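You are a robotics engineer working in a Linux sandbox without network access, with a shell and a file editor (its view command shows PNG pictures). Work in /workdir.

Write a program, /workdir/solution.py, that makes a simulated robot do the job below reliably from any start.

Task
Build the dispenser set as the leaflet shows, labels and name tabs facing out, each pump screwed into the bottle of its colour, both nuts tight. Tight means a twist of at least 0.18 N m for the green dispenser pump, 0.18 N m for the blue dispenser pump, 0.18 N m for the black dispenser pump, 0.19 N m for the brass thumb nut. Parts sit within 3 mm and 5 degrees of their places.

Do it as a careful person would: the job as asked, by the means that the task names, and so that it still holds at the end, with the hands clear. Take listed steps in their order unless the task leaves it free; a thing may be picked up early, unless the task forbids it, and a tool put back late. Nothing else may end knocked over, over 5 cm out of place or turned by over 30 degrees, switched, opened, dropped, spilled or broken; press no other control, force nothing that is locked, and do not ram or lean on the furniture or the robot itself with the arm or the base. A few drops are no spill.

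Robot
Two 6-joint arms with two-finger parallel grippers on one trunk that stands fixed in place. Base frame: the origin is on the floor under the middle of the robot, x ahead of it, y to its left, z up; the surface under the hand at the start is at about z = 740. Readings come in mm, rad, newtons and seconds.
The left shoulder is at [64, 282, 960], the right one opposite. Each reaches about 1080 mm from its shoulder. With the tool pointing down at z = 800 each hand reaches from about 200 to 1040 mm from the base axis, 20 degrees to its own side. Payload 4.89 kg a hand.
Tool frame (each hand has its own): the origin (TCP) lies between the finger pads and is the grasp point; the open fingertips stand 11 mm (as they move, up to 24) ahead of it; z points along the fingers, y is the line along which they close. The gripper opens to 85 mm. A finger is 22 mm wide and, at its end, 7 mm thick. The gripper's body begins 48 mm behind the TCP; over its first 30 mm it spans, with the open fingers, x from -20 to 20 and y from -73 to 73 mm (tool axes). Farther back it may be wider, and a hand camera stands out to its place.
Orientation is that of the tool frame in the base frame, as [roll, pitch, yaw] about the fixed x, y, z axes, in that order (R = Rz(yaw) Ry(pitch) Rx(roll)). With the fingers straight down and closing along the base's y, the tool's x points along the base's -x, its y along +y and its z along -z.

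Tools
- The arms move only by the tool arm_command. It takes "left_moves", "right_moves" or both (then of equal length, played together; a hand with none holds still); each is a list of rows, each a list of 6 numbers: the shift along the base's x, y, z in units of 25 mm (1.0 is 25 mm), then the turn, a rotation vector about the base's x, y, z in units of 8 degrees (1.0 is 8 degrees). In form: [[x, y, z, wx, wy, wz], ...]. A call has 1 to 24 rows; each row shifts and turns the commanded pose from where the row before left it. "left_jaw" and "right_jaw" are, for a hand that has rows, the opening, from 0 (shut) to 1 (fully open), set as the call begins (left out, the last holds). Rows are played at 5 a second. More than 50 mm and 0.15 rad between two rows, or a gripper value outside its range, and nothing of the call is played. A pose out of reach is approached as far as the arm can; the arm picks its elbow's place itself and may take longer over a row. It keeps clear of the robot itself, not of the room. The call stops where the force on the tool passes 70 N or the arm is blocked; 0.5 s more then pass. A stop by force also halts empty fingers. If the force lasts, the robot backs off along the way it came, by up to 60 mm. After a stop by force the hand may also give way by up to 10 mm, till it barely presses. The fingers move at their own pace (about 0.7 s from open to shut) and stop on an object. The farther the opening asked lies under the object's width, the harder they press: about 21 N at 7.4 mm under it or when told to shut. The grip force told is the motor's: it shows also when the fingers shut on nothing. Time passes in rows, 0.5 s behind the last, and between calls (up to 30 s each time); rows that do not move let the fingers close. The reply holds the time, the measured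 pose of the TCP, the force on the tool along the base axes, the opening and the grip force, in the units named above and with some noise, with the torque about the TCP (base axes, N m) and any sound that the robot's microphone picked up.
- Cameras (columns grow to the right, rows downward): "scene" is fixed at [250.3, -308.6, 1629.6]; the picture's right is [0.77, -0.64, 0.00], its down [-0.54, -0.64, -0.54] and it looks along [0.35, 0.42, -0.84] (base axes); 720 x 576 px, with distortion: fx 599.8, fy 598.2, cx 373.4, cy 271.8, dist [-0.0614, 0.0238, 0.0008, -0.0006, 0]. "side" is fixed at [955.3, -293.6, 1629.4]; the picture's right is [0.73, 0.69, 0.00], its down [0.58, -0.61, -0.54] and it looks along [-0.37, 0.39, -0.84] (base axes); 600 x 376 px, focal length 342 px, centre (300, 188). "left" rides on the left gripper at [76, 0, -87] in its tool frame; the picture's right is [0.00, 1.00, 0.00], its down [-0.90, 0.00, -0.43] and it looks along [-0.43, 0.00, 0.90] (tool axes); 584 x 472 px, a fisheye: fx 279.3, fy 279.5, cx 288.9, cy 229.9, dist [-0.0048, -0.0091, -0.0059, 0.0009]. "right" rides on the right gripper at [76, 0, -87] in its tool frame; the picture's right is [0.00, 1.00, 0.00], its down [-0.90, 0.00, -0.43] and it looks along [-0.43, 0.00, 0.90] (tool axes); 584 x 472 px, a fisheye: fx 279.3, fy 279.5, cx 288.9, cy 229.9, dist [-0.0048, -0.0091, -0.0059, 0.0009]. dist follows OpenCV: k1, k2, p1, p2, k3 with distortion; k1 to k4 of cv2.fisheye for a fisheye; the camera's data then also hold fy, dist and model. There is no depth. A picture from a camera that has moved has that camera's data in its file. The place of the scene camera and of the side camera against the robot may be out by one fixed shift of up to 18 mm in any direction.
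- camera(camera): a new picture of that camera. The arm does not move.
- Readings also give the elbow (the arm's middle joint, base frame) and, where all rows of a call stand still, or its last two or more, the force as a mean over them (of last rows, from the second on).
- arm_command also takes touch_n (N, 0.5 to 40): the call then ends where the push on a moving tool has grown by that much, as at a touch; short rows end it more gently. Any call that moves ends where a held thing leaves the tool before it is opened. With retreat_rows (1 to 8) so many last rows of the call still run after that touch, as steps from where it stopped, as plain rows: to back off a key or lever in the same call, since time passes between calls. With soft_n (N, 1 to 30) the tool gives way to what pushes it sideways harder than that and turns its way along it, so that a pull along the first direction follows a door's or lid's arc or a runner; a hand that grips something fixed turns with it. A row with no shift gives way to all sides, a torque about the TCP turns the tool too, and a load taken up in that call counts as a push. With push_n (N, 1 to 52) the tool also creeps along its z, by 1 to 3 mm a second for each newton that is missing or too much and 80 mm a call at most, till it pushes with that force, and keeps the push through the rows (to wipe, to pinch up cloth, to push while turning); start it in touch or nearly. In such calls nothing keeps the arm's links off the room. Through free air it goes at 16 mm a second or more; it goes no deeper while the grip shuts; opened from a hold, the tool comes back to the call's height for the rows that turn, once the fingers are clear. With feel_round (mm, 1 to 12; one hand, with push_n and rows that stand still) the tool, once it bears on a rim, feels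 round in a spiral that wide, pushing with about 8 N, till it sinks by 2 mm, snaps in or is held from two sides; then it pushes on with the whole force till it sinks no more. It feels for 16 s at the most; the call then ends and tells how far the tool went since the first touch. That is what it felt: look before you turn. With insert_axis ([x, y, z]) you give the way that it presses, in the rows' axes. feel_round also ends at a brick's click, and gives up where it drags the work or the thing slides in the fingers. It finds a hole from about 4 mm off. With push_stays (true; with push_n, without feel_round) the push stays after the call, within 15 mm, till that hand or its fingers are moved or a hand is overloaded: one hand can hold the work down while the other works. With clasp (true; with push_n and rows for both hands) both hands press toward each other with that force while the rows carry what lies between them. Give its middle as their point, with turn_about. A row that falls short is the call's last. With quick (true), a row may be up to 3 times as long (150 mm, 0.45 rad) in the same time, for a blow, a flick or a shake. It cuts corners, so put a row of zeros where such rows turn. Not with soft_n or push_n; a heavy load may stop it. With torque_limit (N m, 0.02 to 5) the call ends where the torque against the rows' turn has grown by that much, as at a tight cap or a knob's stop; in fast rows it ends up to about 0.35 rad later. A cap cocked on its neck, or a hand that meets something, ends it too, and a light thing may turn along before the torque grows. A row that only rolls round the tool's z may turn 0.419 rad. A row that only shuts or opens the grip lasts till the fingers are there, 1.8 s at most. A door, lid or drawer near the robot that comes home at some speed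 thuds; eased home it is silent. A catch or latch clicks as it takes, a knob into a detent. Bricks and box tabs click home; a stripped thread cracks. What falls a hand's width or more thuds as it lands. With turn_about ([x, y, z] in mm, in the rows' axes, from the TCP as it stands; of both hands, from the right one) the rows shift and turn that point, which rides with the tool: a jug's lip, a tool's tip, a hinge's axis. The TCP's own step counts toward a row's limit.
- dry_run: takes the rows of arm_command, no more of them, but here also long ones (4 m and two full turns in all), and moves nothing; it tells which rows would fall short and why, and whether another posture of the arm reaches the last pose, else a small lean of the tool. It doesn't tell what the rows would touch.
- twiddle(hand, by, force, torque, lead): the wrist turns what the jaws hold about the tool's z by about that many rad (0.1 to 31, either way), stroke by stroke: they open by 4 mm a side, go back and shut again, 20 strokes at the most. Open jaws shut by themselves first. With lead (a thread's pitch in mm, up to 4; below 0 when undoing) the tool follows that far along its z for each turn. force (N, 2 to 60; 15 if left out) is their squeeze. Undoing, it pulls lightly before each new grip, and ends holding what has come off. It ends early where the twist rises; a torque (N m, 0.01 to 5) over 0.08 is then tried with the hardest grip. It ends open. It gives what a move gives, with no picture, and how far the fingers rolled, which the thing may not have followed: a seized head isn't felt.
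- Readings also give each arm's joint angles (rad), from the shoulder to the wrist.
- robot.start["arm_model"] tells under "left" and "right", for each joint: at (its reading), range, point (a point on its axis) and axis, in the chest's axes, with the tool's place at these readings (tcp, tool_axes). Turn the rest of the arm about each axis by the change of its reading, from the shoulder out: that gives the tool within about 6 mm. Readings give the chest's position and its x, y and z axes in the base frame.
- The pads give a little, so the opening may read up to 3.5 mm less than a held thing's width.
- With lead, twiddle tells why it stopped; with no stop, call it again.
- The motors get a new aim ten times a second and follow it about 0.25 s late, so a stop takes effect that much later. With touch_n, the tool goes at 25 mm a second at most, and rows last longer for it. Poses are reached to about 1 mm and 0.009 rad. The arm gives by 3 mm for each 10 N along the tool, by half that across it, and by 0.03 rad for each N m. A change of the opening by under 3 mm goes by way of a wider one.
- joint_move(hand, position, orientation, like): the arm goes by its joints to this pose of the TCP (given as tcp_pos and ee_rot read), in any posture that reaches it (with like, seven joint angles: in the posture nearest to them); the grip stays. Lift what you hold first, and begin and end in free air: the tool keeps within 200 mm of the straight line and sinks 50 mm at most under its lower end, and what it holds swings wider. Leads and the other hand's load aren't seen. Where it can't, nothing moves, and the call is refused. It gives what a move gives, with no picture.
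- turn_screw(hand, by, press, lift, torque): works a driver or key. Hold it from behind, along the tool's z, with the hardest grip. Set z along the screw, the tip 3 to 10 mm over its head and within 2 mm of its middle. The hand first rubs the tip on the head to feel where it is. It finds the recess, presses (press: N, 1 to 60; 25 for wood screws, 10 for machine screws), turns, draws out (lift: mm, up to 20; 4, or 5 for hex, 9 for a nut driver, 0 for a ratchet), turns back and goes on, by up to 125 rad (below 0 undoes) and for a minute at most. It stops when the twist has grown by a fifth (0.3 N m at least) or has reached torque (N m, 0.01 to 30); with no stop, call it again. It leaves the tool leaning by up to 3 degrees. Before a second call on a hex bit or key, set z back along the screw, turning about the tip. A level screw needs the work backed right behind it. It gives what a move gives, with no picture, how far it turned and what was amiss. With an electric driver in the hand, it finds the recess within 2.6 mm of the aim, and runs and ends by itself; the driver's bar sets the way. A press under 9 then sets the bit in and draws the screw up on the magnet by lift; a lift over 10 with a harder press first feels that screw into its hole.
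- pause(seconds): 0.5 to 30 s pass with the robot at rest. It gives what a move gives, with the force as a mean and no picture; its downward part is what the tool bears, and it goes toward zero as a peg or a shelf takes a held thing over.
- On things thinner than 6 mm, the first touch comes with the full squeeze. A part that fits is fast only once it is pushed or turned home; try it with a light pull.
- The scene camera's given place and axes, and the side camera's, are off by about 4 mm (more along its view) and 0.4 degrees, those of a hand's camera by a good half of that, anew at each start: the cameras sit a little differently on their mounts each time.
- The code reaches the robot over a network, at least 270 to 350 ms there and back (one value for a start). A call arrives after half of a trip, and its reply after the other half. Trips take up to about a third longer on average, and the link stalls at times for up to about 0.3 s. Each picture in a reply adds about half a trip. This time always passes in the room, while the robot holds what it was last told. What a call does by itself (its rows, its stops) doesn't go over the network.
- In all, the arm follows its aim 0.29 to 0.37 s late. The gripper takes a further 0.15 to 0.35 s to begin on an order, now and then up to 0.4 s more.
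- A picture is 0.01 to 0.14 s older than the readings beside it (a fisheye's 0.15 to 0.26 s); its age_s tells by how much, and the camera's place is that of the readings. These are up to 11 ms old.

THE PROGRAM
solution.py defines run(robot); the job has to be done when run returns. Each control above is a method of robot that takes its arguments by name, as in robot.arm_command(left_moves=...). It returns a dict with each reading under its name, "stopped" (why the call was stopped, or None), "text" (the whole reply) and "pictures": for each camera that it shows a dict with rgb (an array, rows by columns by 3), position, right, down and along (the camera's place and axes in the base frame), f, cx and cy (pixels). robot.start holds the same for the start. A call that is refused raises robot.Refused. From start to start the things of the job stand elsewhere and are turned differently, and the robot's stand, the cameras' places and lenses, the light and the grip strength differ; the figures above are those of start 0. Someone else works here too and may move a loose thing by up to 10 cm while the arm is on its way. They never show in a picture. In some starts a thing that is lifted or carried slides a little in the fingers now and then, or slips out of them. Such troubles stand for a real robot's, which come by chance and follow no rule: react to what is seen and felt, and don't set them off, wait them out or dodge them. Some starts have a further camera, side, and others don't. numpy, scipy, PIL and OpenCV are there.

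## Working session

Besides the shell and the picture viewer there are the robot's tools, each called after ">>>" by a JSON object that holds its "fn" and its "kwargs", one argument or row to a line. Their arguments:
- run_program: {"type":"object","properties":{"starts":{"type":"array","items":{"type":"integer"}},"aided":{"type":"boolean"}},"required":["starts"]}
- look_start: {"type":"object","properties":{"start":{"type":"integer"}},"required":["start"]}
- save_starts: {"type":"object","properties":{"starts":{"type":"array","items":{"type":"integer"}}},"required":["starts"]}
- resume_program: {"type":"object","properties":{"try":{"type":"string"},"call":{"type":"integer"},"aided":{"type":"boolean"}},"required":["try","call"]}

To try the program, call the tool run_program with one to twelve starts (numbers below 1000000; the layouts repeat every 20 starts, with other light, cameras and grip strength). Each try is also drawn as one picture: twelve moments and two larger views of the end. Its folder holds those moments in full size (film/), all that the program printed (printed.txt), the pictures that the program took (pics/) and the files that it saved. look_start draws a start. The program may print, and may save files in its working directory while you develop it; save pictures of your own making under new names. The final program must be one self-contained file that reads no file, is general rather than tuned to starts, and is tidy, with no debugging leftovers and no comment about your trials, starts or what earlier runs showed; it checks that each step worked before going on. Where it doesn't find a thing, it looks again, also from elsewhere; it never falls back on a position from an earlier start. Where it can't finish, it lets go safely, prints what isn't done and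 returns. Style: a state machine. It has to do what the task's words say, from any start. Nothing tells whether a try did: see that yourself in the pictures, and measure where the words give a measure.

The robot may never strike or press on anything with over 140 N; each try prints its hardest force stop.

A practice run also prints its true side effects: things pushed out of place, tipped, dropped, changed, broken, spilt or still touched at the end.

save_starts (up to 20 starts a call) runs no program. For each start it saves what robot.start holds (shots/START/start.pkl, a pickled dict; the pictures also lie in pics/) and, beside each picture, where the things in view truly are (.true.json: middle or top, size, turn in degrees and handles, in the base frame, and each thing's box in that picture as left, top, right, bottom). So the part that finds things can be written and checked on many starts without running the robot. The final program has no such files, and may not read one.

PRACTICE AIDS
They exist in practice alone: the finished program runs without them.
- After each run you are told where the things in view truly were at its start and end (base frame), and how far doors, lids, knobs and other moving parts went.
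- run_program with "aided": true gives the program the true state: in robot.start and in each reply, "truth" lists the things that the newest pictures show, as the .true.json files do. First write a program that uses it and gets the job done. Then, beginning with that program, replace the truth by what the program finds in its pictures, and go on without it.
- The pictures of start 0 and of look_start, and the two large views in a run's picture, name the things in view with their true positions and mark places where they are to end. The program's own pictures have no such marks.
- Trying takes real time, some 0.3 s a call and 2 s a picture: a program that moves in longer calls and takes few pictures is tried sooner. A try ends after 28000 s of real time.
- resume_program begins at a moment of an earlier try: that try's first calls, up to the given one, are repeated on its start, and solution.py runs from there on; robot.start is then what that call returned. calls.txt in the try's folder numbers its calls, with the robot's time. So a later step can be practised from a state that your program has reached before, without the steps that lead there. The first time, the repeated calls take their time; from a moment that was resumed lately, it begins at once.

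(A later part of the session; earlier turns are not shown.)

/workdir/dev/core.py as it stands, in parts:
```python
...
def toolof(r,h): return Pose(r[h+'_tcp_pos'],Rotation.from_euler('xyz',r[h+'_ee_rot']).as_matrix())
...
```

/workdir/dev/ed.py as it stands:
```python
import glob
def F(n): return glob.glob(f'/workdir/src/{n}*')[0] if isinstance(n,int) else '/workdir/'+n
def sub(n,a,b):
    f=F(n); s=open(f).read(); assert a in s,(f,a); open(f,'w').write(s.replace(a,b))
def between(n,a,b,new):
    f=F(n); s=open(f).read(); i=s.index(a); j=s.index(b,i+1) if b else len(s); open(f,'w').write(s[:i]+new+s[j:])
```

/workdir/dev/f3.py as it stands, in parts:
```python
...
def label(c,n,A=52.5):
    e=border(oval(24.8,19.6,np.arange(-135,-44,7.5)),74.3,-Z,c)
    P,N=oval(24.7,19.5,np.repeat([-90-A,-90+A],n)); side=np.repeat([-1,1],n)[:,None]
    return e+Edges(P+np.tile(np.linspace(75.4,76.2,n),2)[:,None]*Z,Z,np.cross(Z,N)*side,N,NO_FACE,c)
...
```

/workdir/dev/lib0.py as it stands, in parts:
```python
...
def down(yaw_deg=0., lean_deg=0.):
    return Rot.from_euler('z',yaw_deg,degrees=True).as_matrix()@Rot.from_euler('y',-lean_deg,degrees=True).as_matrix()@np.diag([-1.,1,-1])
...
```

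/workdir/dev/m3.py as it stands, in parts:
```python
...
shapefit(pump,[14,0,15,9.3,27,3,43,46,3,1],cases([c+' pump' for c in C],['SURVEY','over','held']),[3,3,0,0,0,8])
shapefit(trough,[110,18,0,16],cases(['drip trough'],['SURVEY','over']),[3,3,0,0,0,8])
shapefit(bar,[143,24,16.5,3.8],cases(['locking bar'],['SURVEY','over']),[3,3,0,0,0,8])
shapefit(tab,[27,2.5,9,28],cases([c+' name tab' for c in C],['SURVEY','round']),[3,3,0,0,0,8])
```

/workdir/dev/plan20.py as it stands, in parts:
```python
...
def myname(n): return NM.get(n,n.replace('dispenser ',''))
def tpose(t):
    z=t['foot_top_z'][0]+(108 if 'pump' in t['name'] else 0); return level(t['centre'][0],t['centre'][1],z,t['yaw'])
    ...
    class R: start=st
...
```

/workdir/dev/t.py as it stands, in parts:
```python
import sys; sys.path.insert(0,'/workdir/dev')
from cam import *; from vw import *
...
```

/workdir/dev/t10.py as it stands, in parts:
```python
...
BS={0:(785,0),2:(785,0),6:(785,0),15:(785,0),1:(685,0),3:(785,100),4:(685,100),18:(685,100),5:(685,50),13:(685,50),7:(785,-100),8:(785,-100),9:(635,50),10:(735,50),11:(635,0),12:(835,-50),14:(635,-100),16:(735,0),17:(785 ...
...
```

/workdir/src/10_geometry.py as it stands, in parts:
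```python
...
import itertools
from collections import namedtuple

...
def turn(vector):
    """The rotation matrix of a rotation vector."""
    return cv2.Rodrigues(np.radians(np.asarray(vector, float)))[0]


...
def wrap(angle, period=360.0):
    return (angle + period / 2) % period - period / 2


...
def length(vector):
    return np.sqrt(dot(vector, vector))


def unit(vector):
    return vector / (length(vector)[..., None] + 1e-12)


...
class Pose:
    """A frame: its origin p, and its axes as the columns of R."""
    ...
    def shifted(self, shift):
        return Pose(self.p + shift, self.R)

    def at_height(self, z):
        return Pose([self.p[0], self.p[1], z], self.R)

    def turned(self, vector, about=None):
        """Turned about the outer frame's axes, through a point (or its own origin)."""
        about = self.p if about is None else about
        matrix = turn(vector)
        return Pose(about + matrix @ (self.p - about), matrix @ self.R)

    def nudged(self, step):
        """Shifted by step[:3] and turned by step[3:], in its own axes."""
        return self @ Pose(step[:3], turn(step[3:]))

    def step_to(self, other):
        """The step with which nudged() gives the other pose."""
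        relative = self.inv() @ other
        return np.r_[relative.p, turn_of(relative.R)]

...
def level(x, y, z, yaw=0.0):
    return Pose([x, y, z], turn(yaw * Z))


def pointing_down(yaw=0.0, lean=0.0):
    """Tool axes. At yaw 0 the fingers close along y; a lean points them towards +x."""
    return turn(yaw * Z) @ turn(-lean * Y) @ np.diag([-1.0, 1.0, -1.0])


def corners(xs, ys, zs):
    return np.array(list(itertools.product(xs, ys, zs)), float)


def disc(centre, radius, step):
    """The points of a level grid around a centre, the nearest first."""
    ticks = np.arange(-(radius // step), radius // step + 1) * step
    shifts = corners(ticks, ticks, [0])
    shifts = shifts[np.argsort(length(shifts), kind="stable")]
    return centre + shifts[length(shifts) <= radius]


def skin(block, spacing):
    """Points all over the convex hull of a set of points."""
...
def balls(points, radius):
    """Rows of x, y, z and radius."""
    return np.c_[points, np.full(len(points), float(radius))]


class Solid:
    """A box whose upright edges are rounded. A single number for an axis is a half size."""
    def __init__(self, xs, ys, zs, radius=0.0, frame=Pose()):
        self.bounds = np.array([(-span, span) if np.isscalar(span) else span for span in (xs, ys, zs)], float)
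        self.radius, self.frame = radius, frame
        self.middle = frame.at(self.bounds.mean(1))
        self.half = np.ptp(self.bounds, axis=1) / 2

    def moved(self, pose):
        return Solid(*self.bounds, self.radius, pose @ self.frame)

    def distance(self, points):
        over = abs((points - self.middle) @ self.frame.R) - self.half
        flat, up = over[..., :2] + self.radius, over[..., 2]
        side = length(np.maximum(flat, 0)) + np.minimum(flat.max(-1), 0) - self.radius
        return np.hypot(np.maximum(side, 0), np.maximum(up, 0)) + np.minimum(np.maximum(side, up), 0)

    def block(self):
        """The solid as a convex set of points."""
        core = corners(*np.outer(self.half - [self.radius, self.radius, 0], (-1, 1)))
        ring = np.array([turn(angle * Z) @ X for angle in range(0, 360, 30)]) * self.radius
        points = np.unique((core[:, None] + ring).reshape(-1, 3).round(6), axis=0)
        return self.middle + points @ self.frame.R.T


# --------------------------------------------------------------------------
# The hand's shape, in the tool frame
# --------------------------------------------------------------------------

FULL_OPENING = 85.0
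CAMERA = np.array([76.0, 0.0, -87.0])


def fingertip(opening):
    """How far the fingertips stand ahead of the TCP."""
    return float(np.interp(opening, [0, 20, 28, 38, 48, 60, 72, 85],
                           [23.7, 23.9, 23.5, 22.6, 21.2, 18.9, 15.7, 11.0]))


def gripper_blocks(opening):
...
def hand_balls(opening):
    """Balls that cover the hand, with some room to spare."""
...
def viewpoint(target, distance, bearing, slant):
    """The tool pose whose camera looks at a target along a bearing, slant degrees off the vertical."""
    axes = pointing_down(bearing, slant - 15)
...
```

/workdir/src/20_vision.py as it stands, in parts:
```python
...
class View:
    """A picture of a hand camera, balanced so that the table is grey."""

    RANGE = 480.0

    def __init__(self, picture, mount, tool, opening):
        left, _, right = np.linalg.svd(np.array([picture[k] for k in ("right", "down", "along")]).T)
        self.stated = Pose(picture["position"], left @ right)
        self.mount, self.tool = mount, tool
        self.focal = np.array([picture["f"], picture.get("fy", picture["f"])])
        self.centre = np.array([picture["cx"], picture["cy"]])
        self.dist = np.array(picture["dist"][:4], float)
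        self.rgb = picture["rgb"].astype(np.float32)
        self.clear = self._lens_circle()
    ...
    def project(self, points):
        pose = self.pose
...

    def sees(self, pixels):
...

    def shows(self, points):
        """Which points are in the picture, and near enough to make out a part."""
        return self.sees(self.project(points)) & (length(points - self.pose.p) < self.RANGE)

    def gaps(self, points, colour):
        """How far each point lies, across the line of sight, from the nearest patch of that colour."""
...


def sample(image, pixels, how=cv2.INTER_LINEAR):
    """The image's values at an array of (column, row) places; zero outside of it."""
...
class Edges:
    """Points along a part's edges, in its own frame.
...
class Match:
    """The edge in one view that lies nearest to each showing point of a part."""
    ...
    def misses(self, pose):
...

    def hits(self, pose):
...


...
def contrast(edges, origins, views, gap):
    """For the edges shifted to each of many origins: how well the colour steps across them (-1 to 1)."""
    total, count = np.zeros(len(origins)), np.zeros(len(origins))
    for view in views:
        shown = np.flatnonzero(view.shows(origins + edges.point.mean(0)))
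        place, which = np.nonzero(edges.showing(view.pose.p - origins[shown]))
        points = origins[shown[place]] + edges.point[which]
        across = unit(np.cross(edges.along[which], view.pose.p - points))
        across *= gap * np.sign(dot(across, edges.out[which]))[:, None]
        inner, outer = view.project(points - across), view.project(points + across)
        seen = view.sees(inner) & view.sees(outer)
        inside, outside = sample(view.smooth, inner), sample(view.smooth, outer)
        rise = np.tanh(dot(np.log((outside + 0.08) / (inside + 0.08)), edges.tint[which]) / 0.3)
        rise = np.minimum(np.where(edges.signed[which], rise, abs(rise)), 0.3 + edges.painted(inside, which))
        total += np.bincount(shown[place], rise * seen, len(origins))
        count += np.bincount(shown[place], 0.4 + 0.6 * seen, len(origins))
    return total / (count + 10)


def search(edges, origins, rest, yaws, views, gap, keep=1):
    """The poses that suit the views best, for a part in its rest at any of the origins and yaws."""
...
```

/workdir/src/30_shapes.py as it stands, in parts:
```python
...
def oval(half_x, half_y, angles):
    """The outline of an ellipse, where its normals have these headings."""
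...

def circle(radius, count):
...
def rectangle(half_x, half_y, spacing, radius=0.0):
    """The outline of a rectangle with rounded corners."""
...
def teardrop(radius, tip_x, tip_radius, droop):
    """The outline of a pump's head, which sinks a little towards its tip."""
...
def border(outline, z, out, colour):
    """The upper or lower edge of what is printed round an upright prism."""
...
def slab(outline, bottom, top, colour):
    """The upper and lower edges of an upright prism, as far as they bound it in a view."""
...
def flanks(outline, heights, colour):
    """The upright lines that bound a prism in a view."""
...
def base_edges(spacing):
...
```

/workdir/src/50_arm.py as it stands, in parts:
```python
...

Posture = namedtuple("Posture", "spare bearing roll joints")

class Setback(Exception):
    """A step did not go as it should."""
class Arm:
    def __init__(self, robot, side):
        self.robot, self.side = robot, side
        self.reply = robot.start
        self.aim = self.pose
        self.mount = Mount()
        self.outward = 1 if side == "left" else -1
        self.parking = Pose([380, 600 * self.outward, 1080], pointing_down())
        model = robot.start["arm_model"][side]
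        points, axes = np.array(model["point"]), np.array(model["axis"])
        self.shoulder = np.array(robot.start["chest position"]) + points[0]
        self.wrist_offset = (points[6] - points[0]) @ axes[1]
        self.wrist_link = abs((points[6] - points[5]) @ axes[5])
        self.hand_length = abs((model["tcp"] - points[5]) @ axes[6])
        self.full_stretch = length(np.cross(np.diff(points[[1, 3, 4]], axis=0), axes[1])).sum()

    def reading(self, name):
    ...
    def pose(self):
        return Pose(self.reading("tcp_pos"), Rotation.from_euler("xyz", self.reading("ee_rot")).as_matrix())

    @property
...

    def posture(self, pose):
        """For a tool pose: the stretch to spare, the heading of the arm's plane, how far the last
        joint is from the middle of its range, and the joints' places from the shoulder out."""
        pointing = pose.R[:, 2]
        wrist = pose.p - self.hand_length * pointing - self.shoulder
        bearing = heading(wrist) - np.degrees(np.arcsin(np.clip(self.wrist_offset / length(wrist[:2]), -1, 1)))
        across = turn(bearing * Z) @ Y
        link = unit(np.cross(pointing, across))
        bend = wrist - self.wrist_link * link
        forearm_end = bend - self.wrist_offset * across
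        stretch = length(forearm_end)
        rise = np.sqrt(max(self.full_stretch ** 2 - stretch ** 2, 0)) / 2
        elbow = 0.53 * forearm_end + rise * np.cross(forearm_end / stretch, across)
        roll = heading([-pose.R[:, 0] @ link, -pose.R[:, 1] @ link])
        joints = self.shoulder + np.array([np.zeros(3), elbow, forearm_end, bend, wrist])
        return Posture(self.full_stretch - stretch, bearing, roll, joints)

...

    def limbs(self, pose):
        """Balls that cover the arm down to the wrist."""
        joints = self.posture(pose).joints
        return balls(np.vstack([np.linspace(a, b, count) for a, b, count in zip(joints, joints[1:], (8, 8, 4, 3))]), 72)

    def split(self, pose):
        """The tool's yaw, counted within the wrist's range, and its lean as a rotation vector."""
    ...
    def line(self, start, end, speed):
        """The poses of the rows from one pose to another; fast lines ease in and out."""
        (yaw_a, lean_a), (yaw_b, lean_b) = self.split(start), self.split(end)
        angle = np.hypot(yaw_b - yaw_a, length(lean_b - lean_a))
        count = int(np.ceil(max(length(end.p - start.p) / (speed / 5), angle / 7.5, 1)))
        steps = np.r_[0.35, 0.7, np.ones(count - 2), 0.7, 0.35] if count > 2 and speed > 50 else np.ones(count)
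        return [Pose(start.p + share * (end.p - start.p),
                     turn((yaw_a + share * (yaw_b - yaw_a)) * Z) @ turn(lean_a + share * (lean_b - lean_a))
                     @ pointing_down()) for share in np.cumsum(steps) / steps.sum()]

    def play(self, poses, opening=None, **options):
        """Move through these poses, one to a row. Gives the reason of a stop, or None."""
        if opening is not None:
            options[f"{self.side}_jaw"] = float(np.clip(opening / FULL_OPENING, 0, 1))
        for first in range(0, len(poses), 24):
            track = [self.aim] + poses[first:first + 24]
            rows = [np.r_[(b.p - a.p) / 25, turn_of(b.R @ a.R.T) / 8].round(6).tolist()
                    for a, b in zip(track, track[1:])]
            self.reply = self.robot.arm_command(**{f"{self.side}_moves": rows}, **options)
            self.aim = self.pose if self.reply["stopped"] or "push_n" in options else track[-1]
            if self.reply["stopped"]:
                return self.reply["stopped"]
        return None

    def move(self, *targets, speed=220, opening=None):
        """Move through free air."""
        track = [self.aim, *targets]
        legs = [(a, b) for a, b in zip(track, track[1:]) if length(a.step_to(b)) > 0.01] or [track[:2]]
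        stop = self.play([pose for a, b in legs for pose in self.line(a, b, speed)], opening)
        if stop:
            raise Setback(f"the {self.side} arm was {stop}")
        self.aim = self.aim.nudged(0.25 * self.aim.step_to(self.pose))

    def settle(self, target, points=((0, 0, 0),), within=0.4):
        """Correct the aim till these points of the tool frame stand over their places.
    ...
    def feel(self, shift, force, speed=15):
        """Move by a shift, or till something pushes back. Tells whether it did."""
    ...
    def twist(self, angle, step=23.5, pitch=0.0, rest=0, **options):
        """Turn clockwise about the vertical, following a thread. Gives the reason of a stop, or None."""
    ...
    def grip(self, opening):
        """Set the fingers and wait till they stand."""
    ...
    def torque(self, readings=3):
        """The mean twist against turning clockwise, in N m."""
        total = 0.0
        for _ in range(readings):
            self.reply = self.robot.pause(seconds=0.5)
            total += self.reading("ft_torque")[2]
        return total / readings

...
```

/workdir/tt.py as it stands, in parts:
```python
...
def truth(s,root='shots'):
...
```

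```bash
cd /workdir && python3 - <<'E'
import sys; sys.path.insert(0,'dev')
from ed import *
sub(10,'from collections import namedtuple','from collections import Counter, namedtuple')
sub(10,'''        self.half = np.ptp(self.bounds, axis=1) / 2
''','''        self.half = np.ptp(self.bounds, axis=1) / 2
        self.extent = abs(frame.R) @ self.half
''')
sub(10,'''        return self.middle + points @ self.frame.R.T

''','''        return self.middle + points @ self.frame.R.T


def clearance(spheres, solids, enough):
    """How far some balls keep off the solids, counted up to what is enough."""
    points, radii = spheres[:, :3], spheres[:, 3]
    margin = radii.max() + enough
    low, high = points.min(0), points.max(0)
    middle, extent = (low + high) / 2, (high - low) / 2 + margin
    gap = enough
    for solid in solids:
        if (abs(solid.middle - middle) < solid.extent + extent).all():
            near = (abs(points - solid.middle) < solid.extent + margin).all(1)
            gap = (solid.distance(points[near]) - radii[near]).min(initial=gap)
    return gap

''')
sub(20,'''    def shows(self, points):
        """Which points are in the picture, and near enough to make out a part."""
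        return self.sees(self.project(points)) & (length(points - self.pose.p) < self.RANGE)
''','''    def shows(self, points, detail):
        """Which points are in the picture, and near enough to make out a detail of that size."""
        return self.sees(self.project(points)) & (1.4 * length(points - self.pose.p) < detail * self.focal[0])
''')
sub(20,'''
    RANGE = 480.0
''','')
sub(20,"view.shows(origins + edges.point.mean(0))","view.shows(origins + edges.point.mean(0), gap)")

# ---- arm
sub(50,'"spare bearing roll joints"','"spare fold bearing roll joints"')
sub(50,'''        self.reply = robot.start
''','''        self.reply = robot.start
        self.offset = np.zeros(3)
''')
sub(50,'''        return Pose(self.reading("tcp_pos"), Rotation.from_euler("xyz", self.reading("ee_rot")).as_matrix())
''','''        axes = Rotation.from_euler("xyz", self.reading("ee_rot")).as_matrix()
        return Pose(self.reading("tcp_pos") + self.offset, axes)
''')
sub(50,'''    def posture(self, pose):
        """For a tool pose: the stretch to spare, the heading of the arm's plane, how far the last
        joint is from the middle of its range, and the joints' places from the shoulder out."""
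''','''    def calibrate(self, views):
        """Find by how much the readings of the tool's place are off against the places of its camera."""
        own = [view for view in views if view.mount is self.mount]
        terms = np.vstack([np.c_[view.tool.R, X, Y] for view in own])
        *_, x, y = np.linalg.lstsq(terms, np.concatenate([view.stated.p - view.tool.p for view in own]), rcond=None)[0]
        self.offset += [x, y, 0]
        self.aim = self.aim.shifted([x, y, 0])

    def posture(self, pose):
        """For a tool pose: how much further the arm could stretch and fold, the heading of its plane,
        how far the last joint is from the middle of its range, and the joints' places from the shoulder out."""
''')
between(50,'        return Posture(self.full','    def limbs','''        fold = min(stretch - 165, forearm_end @ np.cross(across, Z) - 85)
        return Posture(self.full_stretch - stretch, fold, bearing, roll, joints)

    def strain(self, pose):
        """How awkward a pose is for the arm; endless if it is out of reach."""
        spare, fold, _, roll, _ = self.posture(pose)
        if min(spare, fold) < 14 or abs(roll) > ROLL_LIMIT - 5 or pose.R[2, 2] > -0.45:
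            return np.inf
        return 0.2 * max(60 - min(spare, fold), 0) + 0.02 * abs(roll)

    def reaches(self, pose):
        return self.strain(pose) < np.inf

    def within_reach(self, pose):
        """The pose, drawn in or pushed out as far as the arm needs it."""
        for _ in range(4):
            spare, fold, bearing, _, _ = self.posture(pose)
            if min(spare, fold) >= 6:
                break
            pose = pose.shifted((min(spare - 6, 0) - min(fold - 6, 0)) * turn(bearing * Z) @ X)
        return pose

''')
between(50,'        return [Pose(start.p + share','    def play','''        shares = np.cumsum(steps) / steps.sum()
        axes = [turn((yaw_a + share * (yaw_b - yaw_a)) * Z) @ turn(lean_a + share * (lean_b - lean_a)) @ pointing_down()
                for share in shares]
        return [self.within_reach(Pose(start.p + share * (end.p - start.p), R)) for share, R in zip(shares, axes)]

''')
between(50,'            self.aim = self.pose if self.reply["stopped"]','    def move','''            yields = "push_n" in options
            stop = self.reply["stopped"]
            if not stop and not yields and length(self.pose.p - track[-1].p) > 8:
                stop = "short of its aim"
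            self.aim = self.pose if stop or yields else track[-1]
            if stop:
                return stop
        return None

''')
sub(50,'''        self.aim = self.aim.nudged(0.25 * self.aim.step_to(self.pose))
''','')
sub(50,'''        self.reply = self.robot.pause(seconds=0.5)
        picture =''','''        self.reply = self.robot.pause(seconds=0.5)
        self.aim = self.aim.nudged(0.5 * self.aim.step_to(self.pose))
        picture =''')
E
cat > src/40_parts.py <<'E'
# --------------------------------------------------------------------------
# The parts. A part's frame has its origin under its middle, x along its length and its label on -y.
# --------------------------------------------------------------------------

# pose: the tool in the part's frame; opening: of the fingers on their way there.
Grasp = namedtuple("Grasp", "pose width opening cost")

# pose: the part over what it rests on; yaws: the turns at which it is searched for.
Rest = namedtuple("Rest", "pose yaws")

HALF_TURN = level(0, 0, 0, 180)


def pinch(point, depth, yaw, lean, width, opening, cost=0.0):
    """A grasp at a point of the part, with the fingertips going past it by a depth."""
    pose = Pose(point, pointing_down(yaw, lean)).nudged([0, 0, depth - fingertip(width), 0, 0, 0])
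    return Grasp(pose, width, opening, cost)


class Part:
    """What is known of one part. The subclasses describe each kind:

    solids   its shape
    stand    the shape of what it is stored in, with the part at the first of its rests
    rests    the ways it can rest
    core     a point of it, and how near to that its colour shows from any side
    grain    the step in which it is searched for
    socket   how much of its foot is hidden once it is put in
    grasps   the ways to hold it
    spins    the turns that leave it the same
    draw     how far it is lifted out of where it rests
    entry    how far over its goal it is clear of the set
    sunk     how far over its goal it may be let go of
    guides   the points of it that have to find their way in
    pitch    the pitch of its thread, which runs over an angle of thread
    """

    stand = ()
    grain = 4.0
    socket = 0.0
    spins = (0,)
    draw = 22.0
    guides = ((0, 0, 0),)
    pitch, thread = 0.0, 0.0

    def __init__(self, name, colour, goal):
        self.name, self.colour, self.goal = name, colour, goal
        self.pose = None
        self.measured = False
        self.last_seen = None
        self.stored_at = None
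        self.seated = False
        self.turned = 0.0
        self.tight = False
        self.finished = False
        self.skin = np.vstack([skin(solid.block(), 8) for solid in self.solids])
        self.edges, self.sunken_edges = self.edges_above(0.5), self.edges_above(self.socket)

    @property
    def set_on(self):
        """Where it is let go of: its goal, or the start of its thread."""
        return self.goal.turned(self.thread * Z).shifted(self.pitch * self.thread / 360 * Z)

    def top(self, pose):
        return pose.at(self.skin)[:, 2].max()

    def edges_at(self, pose):
        return self.sunken_edges if length(pose.p - self.goal.p) < 6 else self.edges

    def likely(self, places, rest, views):
        """Those of the places over which most views show the part's colour."""
        point, radius = self.core
        cores = places + rest.at(point)
        shown = np.array([view.shows(cores, 0.6 * self.grain) for view in views])
        votes = (shown & np.array([view.gaps(cores, self.colour) <= radius for view in views])).sum(0)
        return places[(votes >= 2) & (votes > 0.4 * shown.sum(0))]

    def right_way_round(self, pose, views):
        """The pose or its half turn, whichever has the label where the views show it."""
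        return pose

    def lose(self, where):
        self.pose, self.last_seen = None, where
        self.measured = self.seated = False


class Bottle(Part):
    BAND = (24.8, 19.6)
    solids = (Solid(24.5, 19, (0, 106), 18), Solid(13, 13, (106, 128), 13))
    rests = (Rest(Pose(), (0, 60, 120)),)
    core = ((0, 0, 84), 22)
    grasps = [pinch([0, 0, 82 + abs(lean) / 6], 8, yaw, lean, 38, opening, abs(lean - 2) + (58 - opening))
              for yaw in (0, 180) for lean in range(-48, 49, 12) for opening in (58, 48)]
    entry, sunk = 31.0, 8.0

    def edges_above(self, z):
        band = oval(*self.BAND, np.arange(0, 360, 7.5))
        return (border(band, 88.3, Z, self.colour) + border(band, 79.8, -Z, self.colour)
                + flanks(band, (81, 84, 87), self.colour))

    def stripe(self):
        """The lower edge of the stripe that heads the label."""
        return border(oval(*self.BAND, np.arange(-135, -44, 7.5)), 74.3, -Z, self.colour)

    def labelled_edges(self):
        """The band and the label's stripe, whose ends tell the bottle's yaw."""
        sides = np.repeat([-1, 1], 8)
        points, normals = oval(*self.BAND, 52.5 * sides - 90)
        heights = np.outer(np.tile(np.linspace(75.4, 76.2, 8), 2), Z)
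        ends = Edges(points + heights, Z, np.cross(Z, normals) * sides[:, None], normals, NO_FACE, self.colour)
        return self.edges + self.stripe() + ends

    def right_way_round(self, pose, views):
        def evidence(way):
            matches = [Match(self.stripe(), way, view, 2) for view in views]
            return sum(match.hits(way) - 0.2 * match.expected for match in matches)

        pose = max((pose, pose @ HALF_TURN), key=evidence)
        return Fit(self.labelled_edges(), pose, views, [2, 2, 0, 0, 0, 8], frame=pose).pose


class Bar(Part):
    solids = (Solid(143, 24, (0, 4)),)
    stand = (Solid((-107, -95), 32, (-14, 0)), Solid((95, 107), 32, (-14, 0)), Solid(100, 5, (-14, -10)))
    rests = (Rest(level(0, 0, 14), range(0, 180, 6)), Rest(Pose(), range(0, 180, 6)))
    core, grain = ((0, 0, 2), 0), 7.0
    grasps = [pinch([0, 0, 2], depth, 0, lean, 48, 64, abs(lean) + 9 - depth)
              for lean in (-15, 0, 15) for depth in (9, 0.4)]
    spins = (0, 180)
    entry, sunk = 23.0, 6.0
    guides = ((POST_Y, 0, 0), (-POST_Y, 0, 0))

    def edges_above(self, z):
        edges = slab(rectangle(142.8, 23.7, 7), 0, 4, self.colour)
        points, normals = circle(16.8, 23)
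        for x in (-POCKET_PITCH, 0, POCKET_PITCH):
            edges += slab((points + x * X, -normals), 0, 4, self.colour)
        return edges

    def likely(self, places, rest, views):
        """Steel has no colour of its own, so the bar is told by its middle hole."""
        hole = rim(circle(16.8, 12), 4 * Z, self.colour).moved(rest)
        return places[np.argsort(-contrast(hole, places, views, 4))[:150]]


class Nut(Part):
    solids = (Solid(13.5, 13.5, (0, 14), 13.5),)
    rests = (Rest(Pose(), (0,)),)
    core = ((0, 0, 10), 5)
    grasps = [pinch([0, 0, 7], depth, 0, lean, 27, opening, abs(lean) + (43 - opening))
              for lean, depth in ((0, 4), (-15, 2.5), (15, 2.5), (-28, 0), (28, 0)) for opening in (43, 35)]
    spins = range(0, 360, 10)
    entry, sunk = 16.0, 9.0
    pitch, thread = 1.0, 2160.0
    turning, turning_yaws = pinch([0, 0, 7], 3.5, 0, 0, 27, 37), range(0, 360, 30)

    def edges_above(self, z):
        return slab(circle(12.8, 36), 3.9, 13.8, self.colour) + flanks(circle(12.8, 72), (6, 9, 12), self.colour)


class Pump(Part):
    """Its frame lies under the collar, with x along the nozzle."""

    solids = (Solid(14, 14, (0, 17), 14), Solid(8, 8, (17, 33), 8), Solid(10, 10, (33, 48), 10),
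              Solid((0, 32), 5, (38, 48), 4), Solid(2.5, 2.5, (-108, 0), 2.5))
    stand = (Solid(29, 36, (-115, 0)), Solid(45, 36, (-115, -111)))
    rests = (Rest(level(0, 0, 115), range(0, 360, 20)),)
    core = ((0, 0, 8), 9)
    grasps = [pinch([0, 0, 9], depth, yaw, lean, 28, 41, abs(lean)) for yaw in (0, 180)
              for lean, depth in ((0, 3.5), (-12, 3.5), (12, 3.5), (-22, 3), (22, 3), (-32, 1.5), (32, 1.5))]
    draw, entry, sunk = 125.0, 127.0, 5.0
    pitch, thread = 3.0, 536.0
    turning, turning_yaws = pinch([0, 0, 9], 3.5, 0, 0, 28, 39), (0, 180)

    def edges_above(self, z):
        return (slab(circle(13.6, 36), 1.6, 15.2, self.colour) + flanks(circle(13.6, 72), (4, 8, 12), self.colour)
                + slab(teardrop(8.9, 26.5, 3.1, 2), 43.5, 46.7, self.colour))


class Trough(Part):
    solids = (Solid(110, 18, (0, 2.5)), Solid((-110, -107), 18, (0, 16)), Solid((107, 110), 18, (0, 16)),
              Solid(110, (-18, -15), (0, 16)), Solid(110, (15, 18), (0, 16)))
    rests = (Rest(Pose(), range(0, 180, 6)),)
    core, grain, socket = ((0, 0, 8), 16), 7.0, 6.0
    grasps = [pinch([108.6, 0, 12], 3.4, yaw, 18, 3, 20) for yaw in (90, 270)]
    spins = (0, 180)
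    entry, sunk = 13.0, 2.5
    guides = ((110, 0, 0), (-110, 0, 0))

    def edges_above(self, z):
        return slab(rectangle(109.7, 17.7, 4), z, 14.9, self.colour)


class Tab(Part):
    solids = (Solid(27, 2.5, (0, 28)),)
    stand = (Solid(36, 20, (-5, 9)),)
    rests = (Rest(level(0, 0, 5), range(-180, 0, 12)),)
    core, socket = ((0, 0, 19), 5), 8.5
    grasps = [pinch([0, 0, 20], depth, 90, lean, 54, 68, abs(lean - 15))
              for lean, depth in ((15, 6), (22, 5), (30, 4), (0, 8))]
    entry, sunk = 14.0, 5.0

    def edges_above(self, z):
        return (slab(rectangle(26.6, 2.55, 3), z, 27.3, self.colour)
                + flanks((corners((-26.6, 26.6), (-2.5, 2.5), [0]), None), (13, 16, 19, 22, 25), self.colour))

    def edges_at(self, pose):
        return self.sunken_edges if pose.tilt < 20 else self.edges

    def right_way_round(self, pose, views):
        sights = [unit(pose.inv().at(view.pose.p))[1] for view in views]
        index = np.argmax(np.abs(sights))
        view, side = views[index], np.sign(sights[index])
        if abs(sights[index]) < 0.4:
            return pose
        rows = corners(np.arange(-20, 20, 0.5), [2.5 * side], (17.5, 19, 20.5))
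        grey = sample(view.smooth, view.project(pose.at(rows))).mean(1).reshape(-1, 3)
        lettered = (grey - cv2.blur(grey, (1, 15))).std() > 0.035 * (grey.mean() + 0.05)
        return pose if lettered == (side < 0) else pose @ HALF_TURN


def leaflet_parts(base):
    """All parts with their goals, in the order of the leaflet."""
    def goal(x, y, z):
        return base @ level(x, y, z, -90)

    row = (("black", -POCKET_PITCH), ("blue", 0), ("green", POCKET_PITCH))
    return ([Bottle(f"{colour} bottle", colour, goal(0, y, 6)) for colour, y in row]
            + [Bar("locking bar", "steel", goal(0, 0, 114))]
            + [Nut(f"{side} nut", "brass", goal(0, y, 118)) for side, y in (("left", POST_Y), ("right", -POST_Y))]
            + [Pump(f"{colour} pump", colour, goal(0, y, 120)) for colour, y in row]
            + [Trough("drip trough", "black", goal(TROUGH_X, 0, 26))]
            + [Tab(f"{colour} name tab", colour, goal(SLOT_X, y, 22)) for colour, y in row])


E
sed -i 's/    entry, sunk = 16.0, 9.0/    entry, sunk = 10.0, 3.0/' src/40_parts.py
sed -i 's/    entry    how far over its goal it is clear of the set/    entry    how far over where it is set on it is clear of the set/; s/    sunk     how far over its goal it may be let go of/    sunk     how far over where it is set on it has found its way in/' src/40_parts.py
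cat > src/60_bench.py <<'E'
# --------------------------------------------------------------------------
# The bench: what stands where, and how a hand gets past it
# --------------------------------------------------------------------------

Transfer = namedtuple("Transfer", "arm grasp source target")

LETTING_GO = 6

# In the base's frame: the table, the base, its posts, the wall, and the neighbours' things on both sides.
TABLE = Solid(2000, 2000, (-100, 0))
PLINTH = Solid((-92, 32), 146, (0, BASE_TOP))
FIXTURES = (TABLE, PLINTH,
            *(Solid(radius, radius, (0, top), radius, level(0, y, 0))
              for y in (-POST_Y, POST_Y) for radius, top in ((6, 114), (3, 130))),
            Solid((300, 500), 2000, 2000),
            Solid((-150, 300), (480, 2000), (0, 110)), Solid((-250, 300), (-2000, -490), (0, 40)))
WORK_AREA = ((-350, 170), (-500, 460))


class Bench:
    def __init__(self, base, arms):
        self.base, self.arms = base, arms
        self.table = base.p[2]
        self.parts = leaflet_parts(base)
        self.fixtures = [solid.moved(base) for solid in FIXTURES]

    def partner(self, part, kind):
        return next(other for other in self.parts if isinstance(other, kind) and other.colour == part.colour)

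    def leaflets(self):
        """The row of leaning leaflets behind the base, with a gap wherever a part has stood in it."""
        places = [self.base.inv().at(part.stored_at.p) for part in self.parts if part.stored_at]
        cuts = [-900] + [y + side for y in sorted(y for x, y, _ in places if x > 90) for side in (-85, 85)] + [900]
        frame = self.base @ Pose([70, 0, 0], turn(30 * Y))
        return [Solid((-4, 150), span, (0, 320), 0, frame) for span in zip(cuts[::2], cuts[1::2]) if span[0] < span[1]]

    def solids(self, without=None, in_its_turn=False):
        """All that is in the way but for one part, now or when that part's turn has come."""
        solids = self.fixtures + self.leaflets()
        built = self.parts[:self.parts.index(without)] if in_its_turn else ()
        for part in self.parts:
            pose = part.goal if part in built and not part.seated else part.pose
            if part.stored_at:
                solids += [solid.moved(part.stored_at) for solid in part.stand]
            if pose and part is not without:
                solids += [solid.moved(pose) for solid in part.solids]
        return solids

    def room(self, arm, tool, hand, solids, enough):
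        """How far an arm, with these balls for its hand, keeps off the solids and the other arm."""
        other = self.arms[arm is self.arms[0]]
        limbs, hand = arm.limbs(tool), np.c_[tool.at(hand[:, :3]), hand[:, 3]]
        own = np.vstack([limbs, balls(hand[::20, :3], 20)])
        foreign = np.vstack([other.limbs(other.parking), balls([other.parking.at(-80 * Z)], 125)])
        apart = (length(own[:, None, :3] - foreign[:, :3]) - own[:, 3:] - foreign[:, 3]).min()
        return min(apart, clearance(hand, solids, enough), clearance(limbs[8:], solids, enough))

    def can_descend(self, arm, tool, opening, rise, solids):
        """Whether the hand can come straight down to a pose from that far above it."""
        poses = [tool.shifted(z * Z) for z in np.linspace(0, rise, int(rise / 15) + 2)]
        return (arm.reaches(poses[0]) and arm.reaches(poses[-1])
                and all(self.room(arm, pose, hand_balls(opening), solids, 1.0) >= 0 for pose in poses))

    def route(self, arm, target, hand, solids, lowest):
        """Poses to move through: up, across at the least height that is clear, and down."""
        start = arm.aim
        first = max(start.p[2], target.p[2], self.table + lowest)
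        for wanted in (14.0, 7.0, 2.0):
            for height, back in itertools.product(np.arange(first, max(first, self.table + 380) + 1, 20), (0, 70)):
                up, over = start.at_height(height), target.at_height(height)
                track = [up, up.shifted(-back * X), over.shifted(-back * X), over] if back else [up, over]
                poses = (pose for a, b in zip(track, track[1:]) for pose in arm.line(a, b, 75))
                if all(self.room(arm, pose, hand, solids, wanted)
                       >= min(wanted, 0.3 * length(pose.p - up.p), 0.3 * length(pose.p - over.p)) for pose in poses):
                    return track + [target]
        raise Setback(f"the {arm.side} hand has no clear way")

    def lookout(self, arm, point, distance, bearing, slant):
        """A free pose from which a point is seen about as asked, and how much had to be conceded."""
        solids = self.solids()
        ways = itertools.product((1, 0.75, 0.5), (0, 12), (0, 40, 80))
        for conceded, (share, flatter, further) in enumerate(ways):
            tool = viewpoint(point, distance + further, share * bearing, slant + flatter)
            if arm.reaches(tool) and self.room(arm, tool, hand_balls(85), solids, 15) >= 15:
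                return tool, conceded
        return None, 30

    def transfer(self, part, pose, target, entry, solids):
        """The easiest way to take a part from a pose to a target, or None."""
        around = solids + [solid.moved(pose) for solid in part.solids]
        choices = []
        for arm, grasp in itertools.product(self.arms, part.grasps):
            ends = [sorted(((arm.strain(spun @ grasp.pose), spun) for spun in
                            (end @ level(0, 0, 0, spin) for spin in part.spins)), key=lambda pair: pair[0])
                    for end in (pose, target)]
            choices.append((grasp.cost + ends[0][0][0] + ends[1][0][0], arm, grasp, *ends))
        for cost, arm, grasp, sources, targets in sorted(choices, key=lambda choice: choice[0]):
            if cost == np.inf:
                break
            takes = (source for _, source in sources
                     if self.can_descend(arm, source @ grasp.pose, grasp.opening, part.draw + 50, around))
            puts = (end for _, end in targets if self.can_descend(
                arm, end.shifted(2.5 * Z) @ grasp.pose, grasp.width + LETTING_GO, max(entry + 12, 55), solids))
            for source, end in zip(takes, puts):
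                return Transfer(arm, grasp, source, end)
        return None

    def can_take(self, part, pose, solids):
        return self.transfer(part, pose, pose, 0, solids) is not None

    def delivery(self, part, pose):
        """The way to take a part, in its turn, from a pose straight to the set, or None."""
        return self.transfer(part, pose, part.set_on, part.entry, self.solids(part, in_its_turn=True))

    def spare_spots(self, part):
        """Poses in which a part can be set down for a while: in its stand, or on the table with room around it."""
        if part.stand:
            yield from (part.stored_at @ way for way in (Pose(), HALF_TURN) if part.stored_at)
            return
        solids = self.solids(part)[1:]
        for point in disc(np.array([-200.0, 0, 0]), 350, 30):
            for yaw in (-90, -135, -45, 180, 0, 135, 45, 90)[:max(8 // len(part.spins), 1)]:
                spot = self.base @ level(*point, yaw)
                if -270 < point[0] < 0 and clearance(balls(spot.at(part.skin[::3]), 0), solids, 25) >= 25:
                    yield spot

    def detour(self, part):
        """The way to take a part to a spare spot from which it can be delivered, or None."""
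        solids = self.solids(part)
        if self.can_take(part, part.pose, solids):
            for spot in itertools.islice(self.spare_spots(part), 32):
                transfer = self.transfer(part, part.pose, spot, part.draw, solids)
                if transfer and self.delivery(part, spot):
                    return transfer
        return None

    def would_be_hemmed_in(self, part):
        """Whether a part has to be moved aside before the parts ahead of it go in."""
        return bool(part.pose and not part.seated
                    and not self.can_take(part, part.pose, self.solids(part, in_its_turn=True)) and self.detour(part))


E
cat > src/70_finding.py <<'E'
# --------------------------------------------------------------------------
# Finding the parts in pictures
# --------------------------------------------------------------------------

def fit_level(part, guess, views, reaches=(6, 4, 2.5, 2)):
    """A part fitted where it rests: it may only have slid and turned."""
    return Fit(part.edges_at(guess), guess, views, [4, 4, 0, 0, 0, 0 if isinstance(part, Nut) else 10], reaches)


def fit_free(part, guess, views, play=1.0):
    """A part fitted in all directions; play scales how far it may be from the guess."""
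    spread = play * np.array([3, 3, 3, 3, 3, 0 if isinstance(part, Nut) else 8])
    return Fit(part.edges_at(guess), guess, views, spread, (8, 5, 3, 2, 2), frame=guess)


def sightings(bench, part, views):
    """Where the views seem to show a loose part, as fits, the most convincing first."""
    grid = bench.base.at(corners(*(np.arange(*span, part.grain) for span in WORK_AREA), [0]))
    taken = [solid.moved(other.pose) for other in bench.parts if other.pose and other is not part
             for solid in other.solids]
    fits = []
    for rest, yaws in part.rests:
        places = part.likely(grid, rest, views)
        for solid in taken:
            places = places[solid.distance(places + rest.at(part.core[0])) > 11]
        for guess in search(part.edges_at(rest)[::int(part.grain) // 2 + 1], places, rest, yaws, views, 0.6 * part.grain, 4):
            near = [view for view in views if view.shows(guess.at(part.core[0]), 0.7 * part.grain)]
            turns = np.array([0, -0.5, 0.5]) * (yaws[1] - yaws[0]) if len(yaws) > 1 else [0]
            if len(near) > 1:
                tries = [fit_level(part, guess.turned(angle * Z), near) for angle in turns]
                fits.append(max(tries, key=lambda fit: fit.quality))
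    return sorted((fit for fit in fits if fit.best_quality > 0.45), key=lambda fit: -fit.best_quality)


def measure(part, guess, views):
    """The pose of a part from close views of it, or None if they don't show it near the guess."""
    fit = fit_level(part, guess, views, (10, 7, 4, 2.5, 2))
    free = fit_free(part, fit.pose, views)
    if free.quality > fit.quality + 0.12:
        fit = free
    if fit.best_quality < 0.6 or fit.doubt[:2].max() > 1.5:
        return None
    return part.right_way_round(fit.pose, views)


def hold_in(view, part, hold):
    """How a part sits in the fingers: as it was taken, unless the view clearly shows that it slid."""
    pose = view.tool @ hold
    fit = Fit(part.edges, pose, [view], [3, 1, 3, 1, 4, 1], (12, 8, 5, 3, 2, 2), frame=view.tool @ Pose(15 * Z))
    match, = fit.matches
    if fit.quality < 0.6 or fit.expected < 15:
        return hold
    slide = abs(match.misses(pose)) * length(pose.at(match.point) - view.pose.p) / view.focal[0]
    return view.tool.inv() @ fit.pose if np.percentile(slide, 75) > 1.8 else hold


E
cat > src/80_job.py <<'E'
# --------------------------------------------------------------------------
# The job, as a state machine
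# --------------------------------------------------------------------------

TIGHT_NM = 0.28
BOTTLE_PLAY = 26.0
OVER_ALL_PARTS = 195.0
MOST_SETBACKS = 8

# In the base's frame: (point, distance, bearing, slant) of the looks over the bench, and
# (x, y, z, yaw, lean) of the hand for the close looks at the base, which also calibrate the cameras.
SURVEY_LOOKS = {"left": (((-90, 300, 70), 300, 0, 42), ((-250, 240, 70), 300, -135, 40),
                         ((-190, 290, 70), 300, 75, 42), ((-10, 310, 70), 300, 85, 42)),
                "right": (((-80, -370, 0), 340, 20, 15), ((-210, -260, 0), 330, 0, 15),
                          ((-190, 0, 0), 310, 0, 15), ((-60, -280, 60), 280, -70, 25))}
BASE_LOOKS = ((-30, 60, 230, 35, 10), (-30, 0, 170, 0, 25), (-45, 0, 80, 75, 0), (-45, 0, 80, 0, 0),
              (-45, 0, 80, -75, 0))
SEARCH_SPOTS = ((-200, 0), (-200, 280), (-200, -280), (0, 290), (0, -290), (-30, 0))


class State(enum.Enum):
    SURVEY = enum.auto()
    CHOOSE = enum.auto()
    FIND = enum.auto()
    PICK = enum.auto()
    PLACE = enum.auto()
    CHECK = enum.auto()
    SCREW = enum.auto()
    STRAIGHTEN = enum.auto()
    REVIEW = enum.auto()
    RECOVER = enum.auto()
    END = enum.auto()


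class Job:
    """Each state is a method of its name, which gives the next state. A setback leads to RECOVER."""

    def __init__(self, robot):
        self.robot = robot
        self.arms = (Arm(robot, "left"), Arm(robot, "right"))
        self.arm = self.arms[1]
        self.bench = None
        self.part = None
        self.transfer = None
        self.hold = None
        self.reviewed = False
        self.setbacks = Counter()

    def run(self):
        state = State.SURVEY
        while state is not State.END:
            try:
                state = self.step(state)
            except (Setback, self.robot.Refused) as trouble:
                print(f"{state.name}: {trouble}")
                self.setbacks[self.part] += 1
                state = State.RECOVER if self.setbacks[self.part] <= MOST_SETBACKS else State.END
        self.finish()

    def step(self, state):
        return getattr(self, state.name.lower())()

    # ---- moving and looking ----

    def use(self, arm):
        """One arm works at a time, while the other waits out of the way."""
        if arm is not self.arm:
            self.travel(self.arm.parking)
            self.arm = arm

    def travel(self, target, opening=None):
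        """An empty hand goes over all parts, in case one has been moved; a load is carried low."""
        arm, load = self.arm, self.part if self.hold else None
        hand = [hand_balls(round(width)) for width in (arm.opening, opening) if width is not None]
        if load:
            hand.append(balls(self.hold.at(load.skin), 0))
        lowest = OVER_ALL_PARTS if not load and length((target.p - arm.aim.p)[:2]) > 60 else 0
        route = self.bench.route(arm, target, np.vstack(hand), self.bench.solids(load), lowest)
        arm.move(route[0], speed=100) if opening is not None and route[0].p[2] > arm.aim.p[2] + 5 else None
        arm.move(*route, speed=150 if load else 220, opening=opening)

    def look_round(self, point, distance, slant, spread):
        """Views of a point from the robot's side, and from that far round it to the left and right."""
        plans = {arm: [self.bench.lookout(arm, point, distance, side * spread, slant) for side in (-1, 0, 1)]
                 for arm in self.arms}
        self.use(min(self.arms, key=lambda arm: sum(conceded for _, conceded in plans[arm]) - 8 * (arm is self.arm)))
        views = []
        for tool, _ in plans[self.arm]:
            if tool:
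                self.travel(tool, FULL_OPENING)
                views.append(self.arm.look())
        return views

    def holding(self, width):
        return self.arm.opening > 1 and -3.6 < self.arm.opening - width < 2

    def let_go(self):
        arm = self.arm
        self.part.pose, self.hold = arm.pose @ self.hold, None
        arm.grip(arm.opening + LETTING_GO)
        self.rise()

    def rise(self):
        """Lift the open hand clear of the part."""
        arm = self.arm
        arm.move(arm.aim.at_height(max(self.over(arm.aim).p[2], arm.aim.p[2] + 10)), speed=80)

    def over(self, tool):
        """The pose above a grasp in which the fingers are clear of the part."""
        return tool.shifted((self.part.top(self.part.pose) + 22 - tool.at(fingertip(0) * Z)[2]) * Z)

    def reach_down(self, tool):
        """Bring the open fingers down round the part, by feel."""
        arm = self.arm
        arm.feel(tool.p - arm.aim.p, 4, speed=25)
        if arm.pose.p[2] > tool.p[2] + 3:
            raise Setback(f"the fingers met something over the {self.part.name}")
        arm.settle(tool, within=0.6)

    def close_on(self, width, opening=0):
        self.arm.grip(opening)
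        if not self.holding(width):
            raise Setback(f"the fingers did not close on the {self.part.name}")

    # ---- SURVEY: find the base, calibrate both hands on it, and find the parts ----

    def survey(self):
        base = self.find_base()
        self.arms[0].move(self.arms[0].parking)
        self.bench, self.arm = Bench(base, self.arms), self.arms[1]
        views, base_views = [], []
        for arm in reversed(self.arms):
            self.use(arm)
            for point, *way in SURVEY_LOOKS[arm.side]:
                self.travel(base @ viewpoint(np.array(point, float), *way), FULL_OPENING)
                views.append(arm.look())
            for x, y, z, yaw, lean in BASE_LOOKS:
                self.travel(base @ Pose([x, y * arm.outward, z], pointing_down(yaw * arm.outward, lean)), 0)
                base_views.append(arm.look())
            arm.calibrate(views + base_views)
        fit = Fit(base_edges(5), base, base_views + views, [10, 10, 10, 0, 0, 5], (8, 6, 4, 3, 2, 2),
                  mounts=[arm.mount for arm in self.arms])
        if fit.best_quality < 0.6:
            raise Setback("the base could not be measured")
        self.bench = Bench(fit.pose, self.arms)
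        self.take_stock(views)
        return State.CHOOSE

    def find_base(self):
        """The base, as seen from where the hands are or else from further to the middle."""
        views = []
        for x in (None, 560, 740):
            for arm in self.arms:
                if x:
                    arm.move(arm.aim.at_height(1080), Pose([x, 210 * arm.outward, 1080], pointing_down()))
                views.append(arm.look())
            for guess in search(base_edges(16), disc([720, 0, 740], 260, 6), Pose(), range(-8, 9, 4), views, 3.6):
                fit = Fit(base_edges(8), guess, views, [10, 10, 0, 0, 0, 5])
                if fit.best_quality > 0.3:
                    return fit.pose
        raise Setback("the base is nowhere to be seen")

    def take_stock(self, views):
        for part in self.bench.parts:
            fits = sightings(self.bench, part, views)
            alike = [fit.pose for fit in fits if fit.best_quality > 0.65] if isinstance(part, Nut) else []
            if alike:
                self.note(part, min(alike, key=lambda pose: length(pose.p - part.goal.p)))
            elif fits:
                self.note(part, fits[0].pose)
            part.measured = bool(fits) and fits[0].best_quality > 0.65 and not isinstance(part, Bottle)

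    def note(self, part, pose):
        """Keep where a part has been seen. Its stand is with it if it rests as it does there."""
        part.pose, part.last_seen = pose, pose.p
        if pose.tilt < 3 and abs(pose.p[2] - self.bench.table - part.rests[0].pose.p[2]) < 3:
            part.stored_at = pose

    # ---- CHOOSE: the next part in the leaflet's order, unless another needs seeing to first ----

    def choose(self):
        waiting = [part for part in self.bench.parts if not part.finished]
        if not waiting:
            return State.END if self.reviewed else State.REVIEW
        missing = [part for part in waiting if not part.pose]
        ahead = waiting[1:3] if not missing and not waiting[0].seated else []
        self.part = (missing or [part for part in ahead if self.bench.would_be_hemmed_in(part)] or waiting)[0]
        return State.CHECK if self.part.seated else State.PICK if self.part.measured else State.FIND

    # ---- FIND: look closely at each place where the part seems to be ----

    def find(self):
        part = self.part
        for guess in self.guesses():
            part.pose = guess
            views = self.look_round(guess.at(part.core[0]), 200, 40 if isinstance(part, (Bottle, Tab)) else 25, 90)
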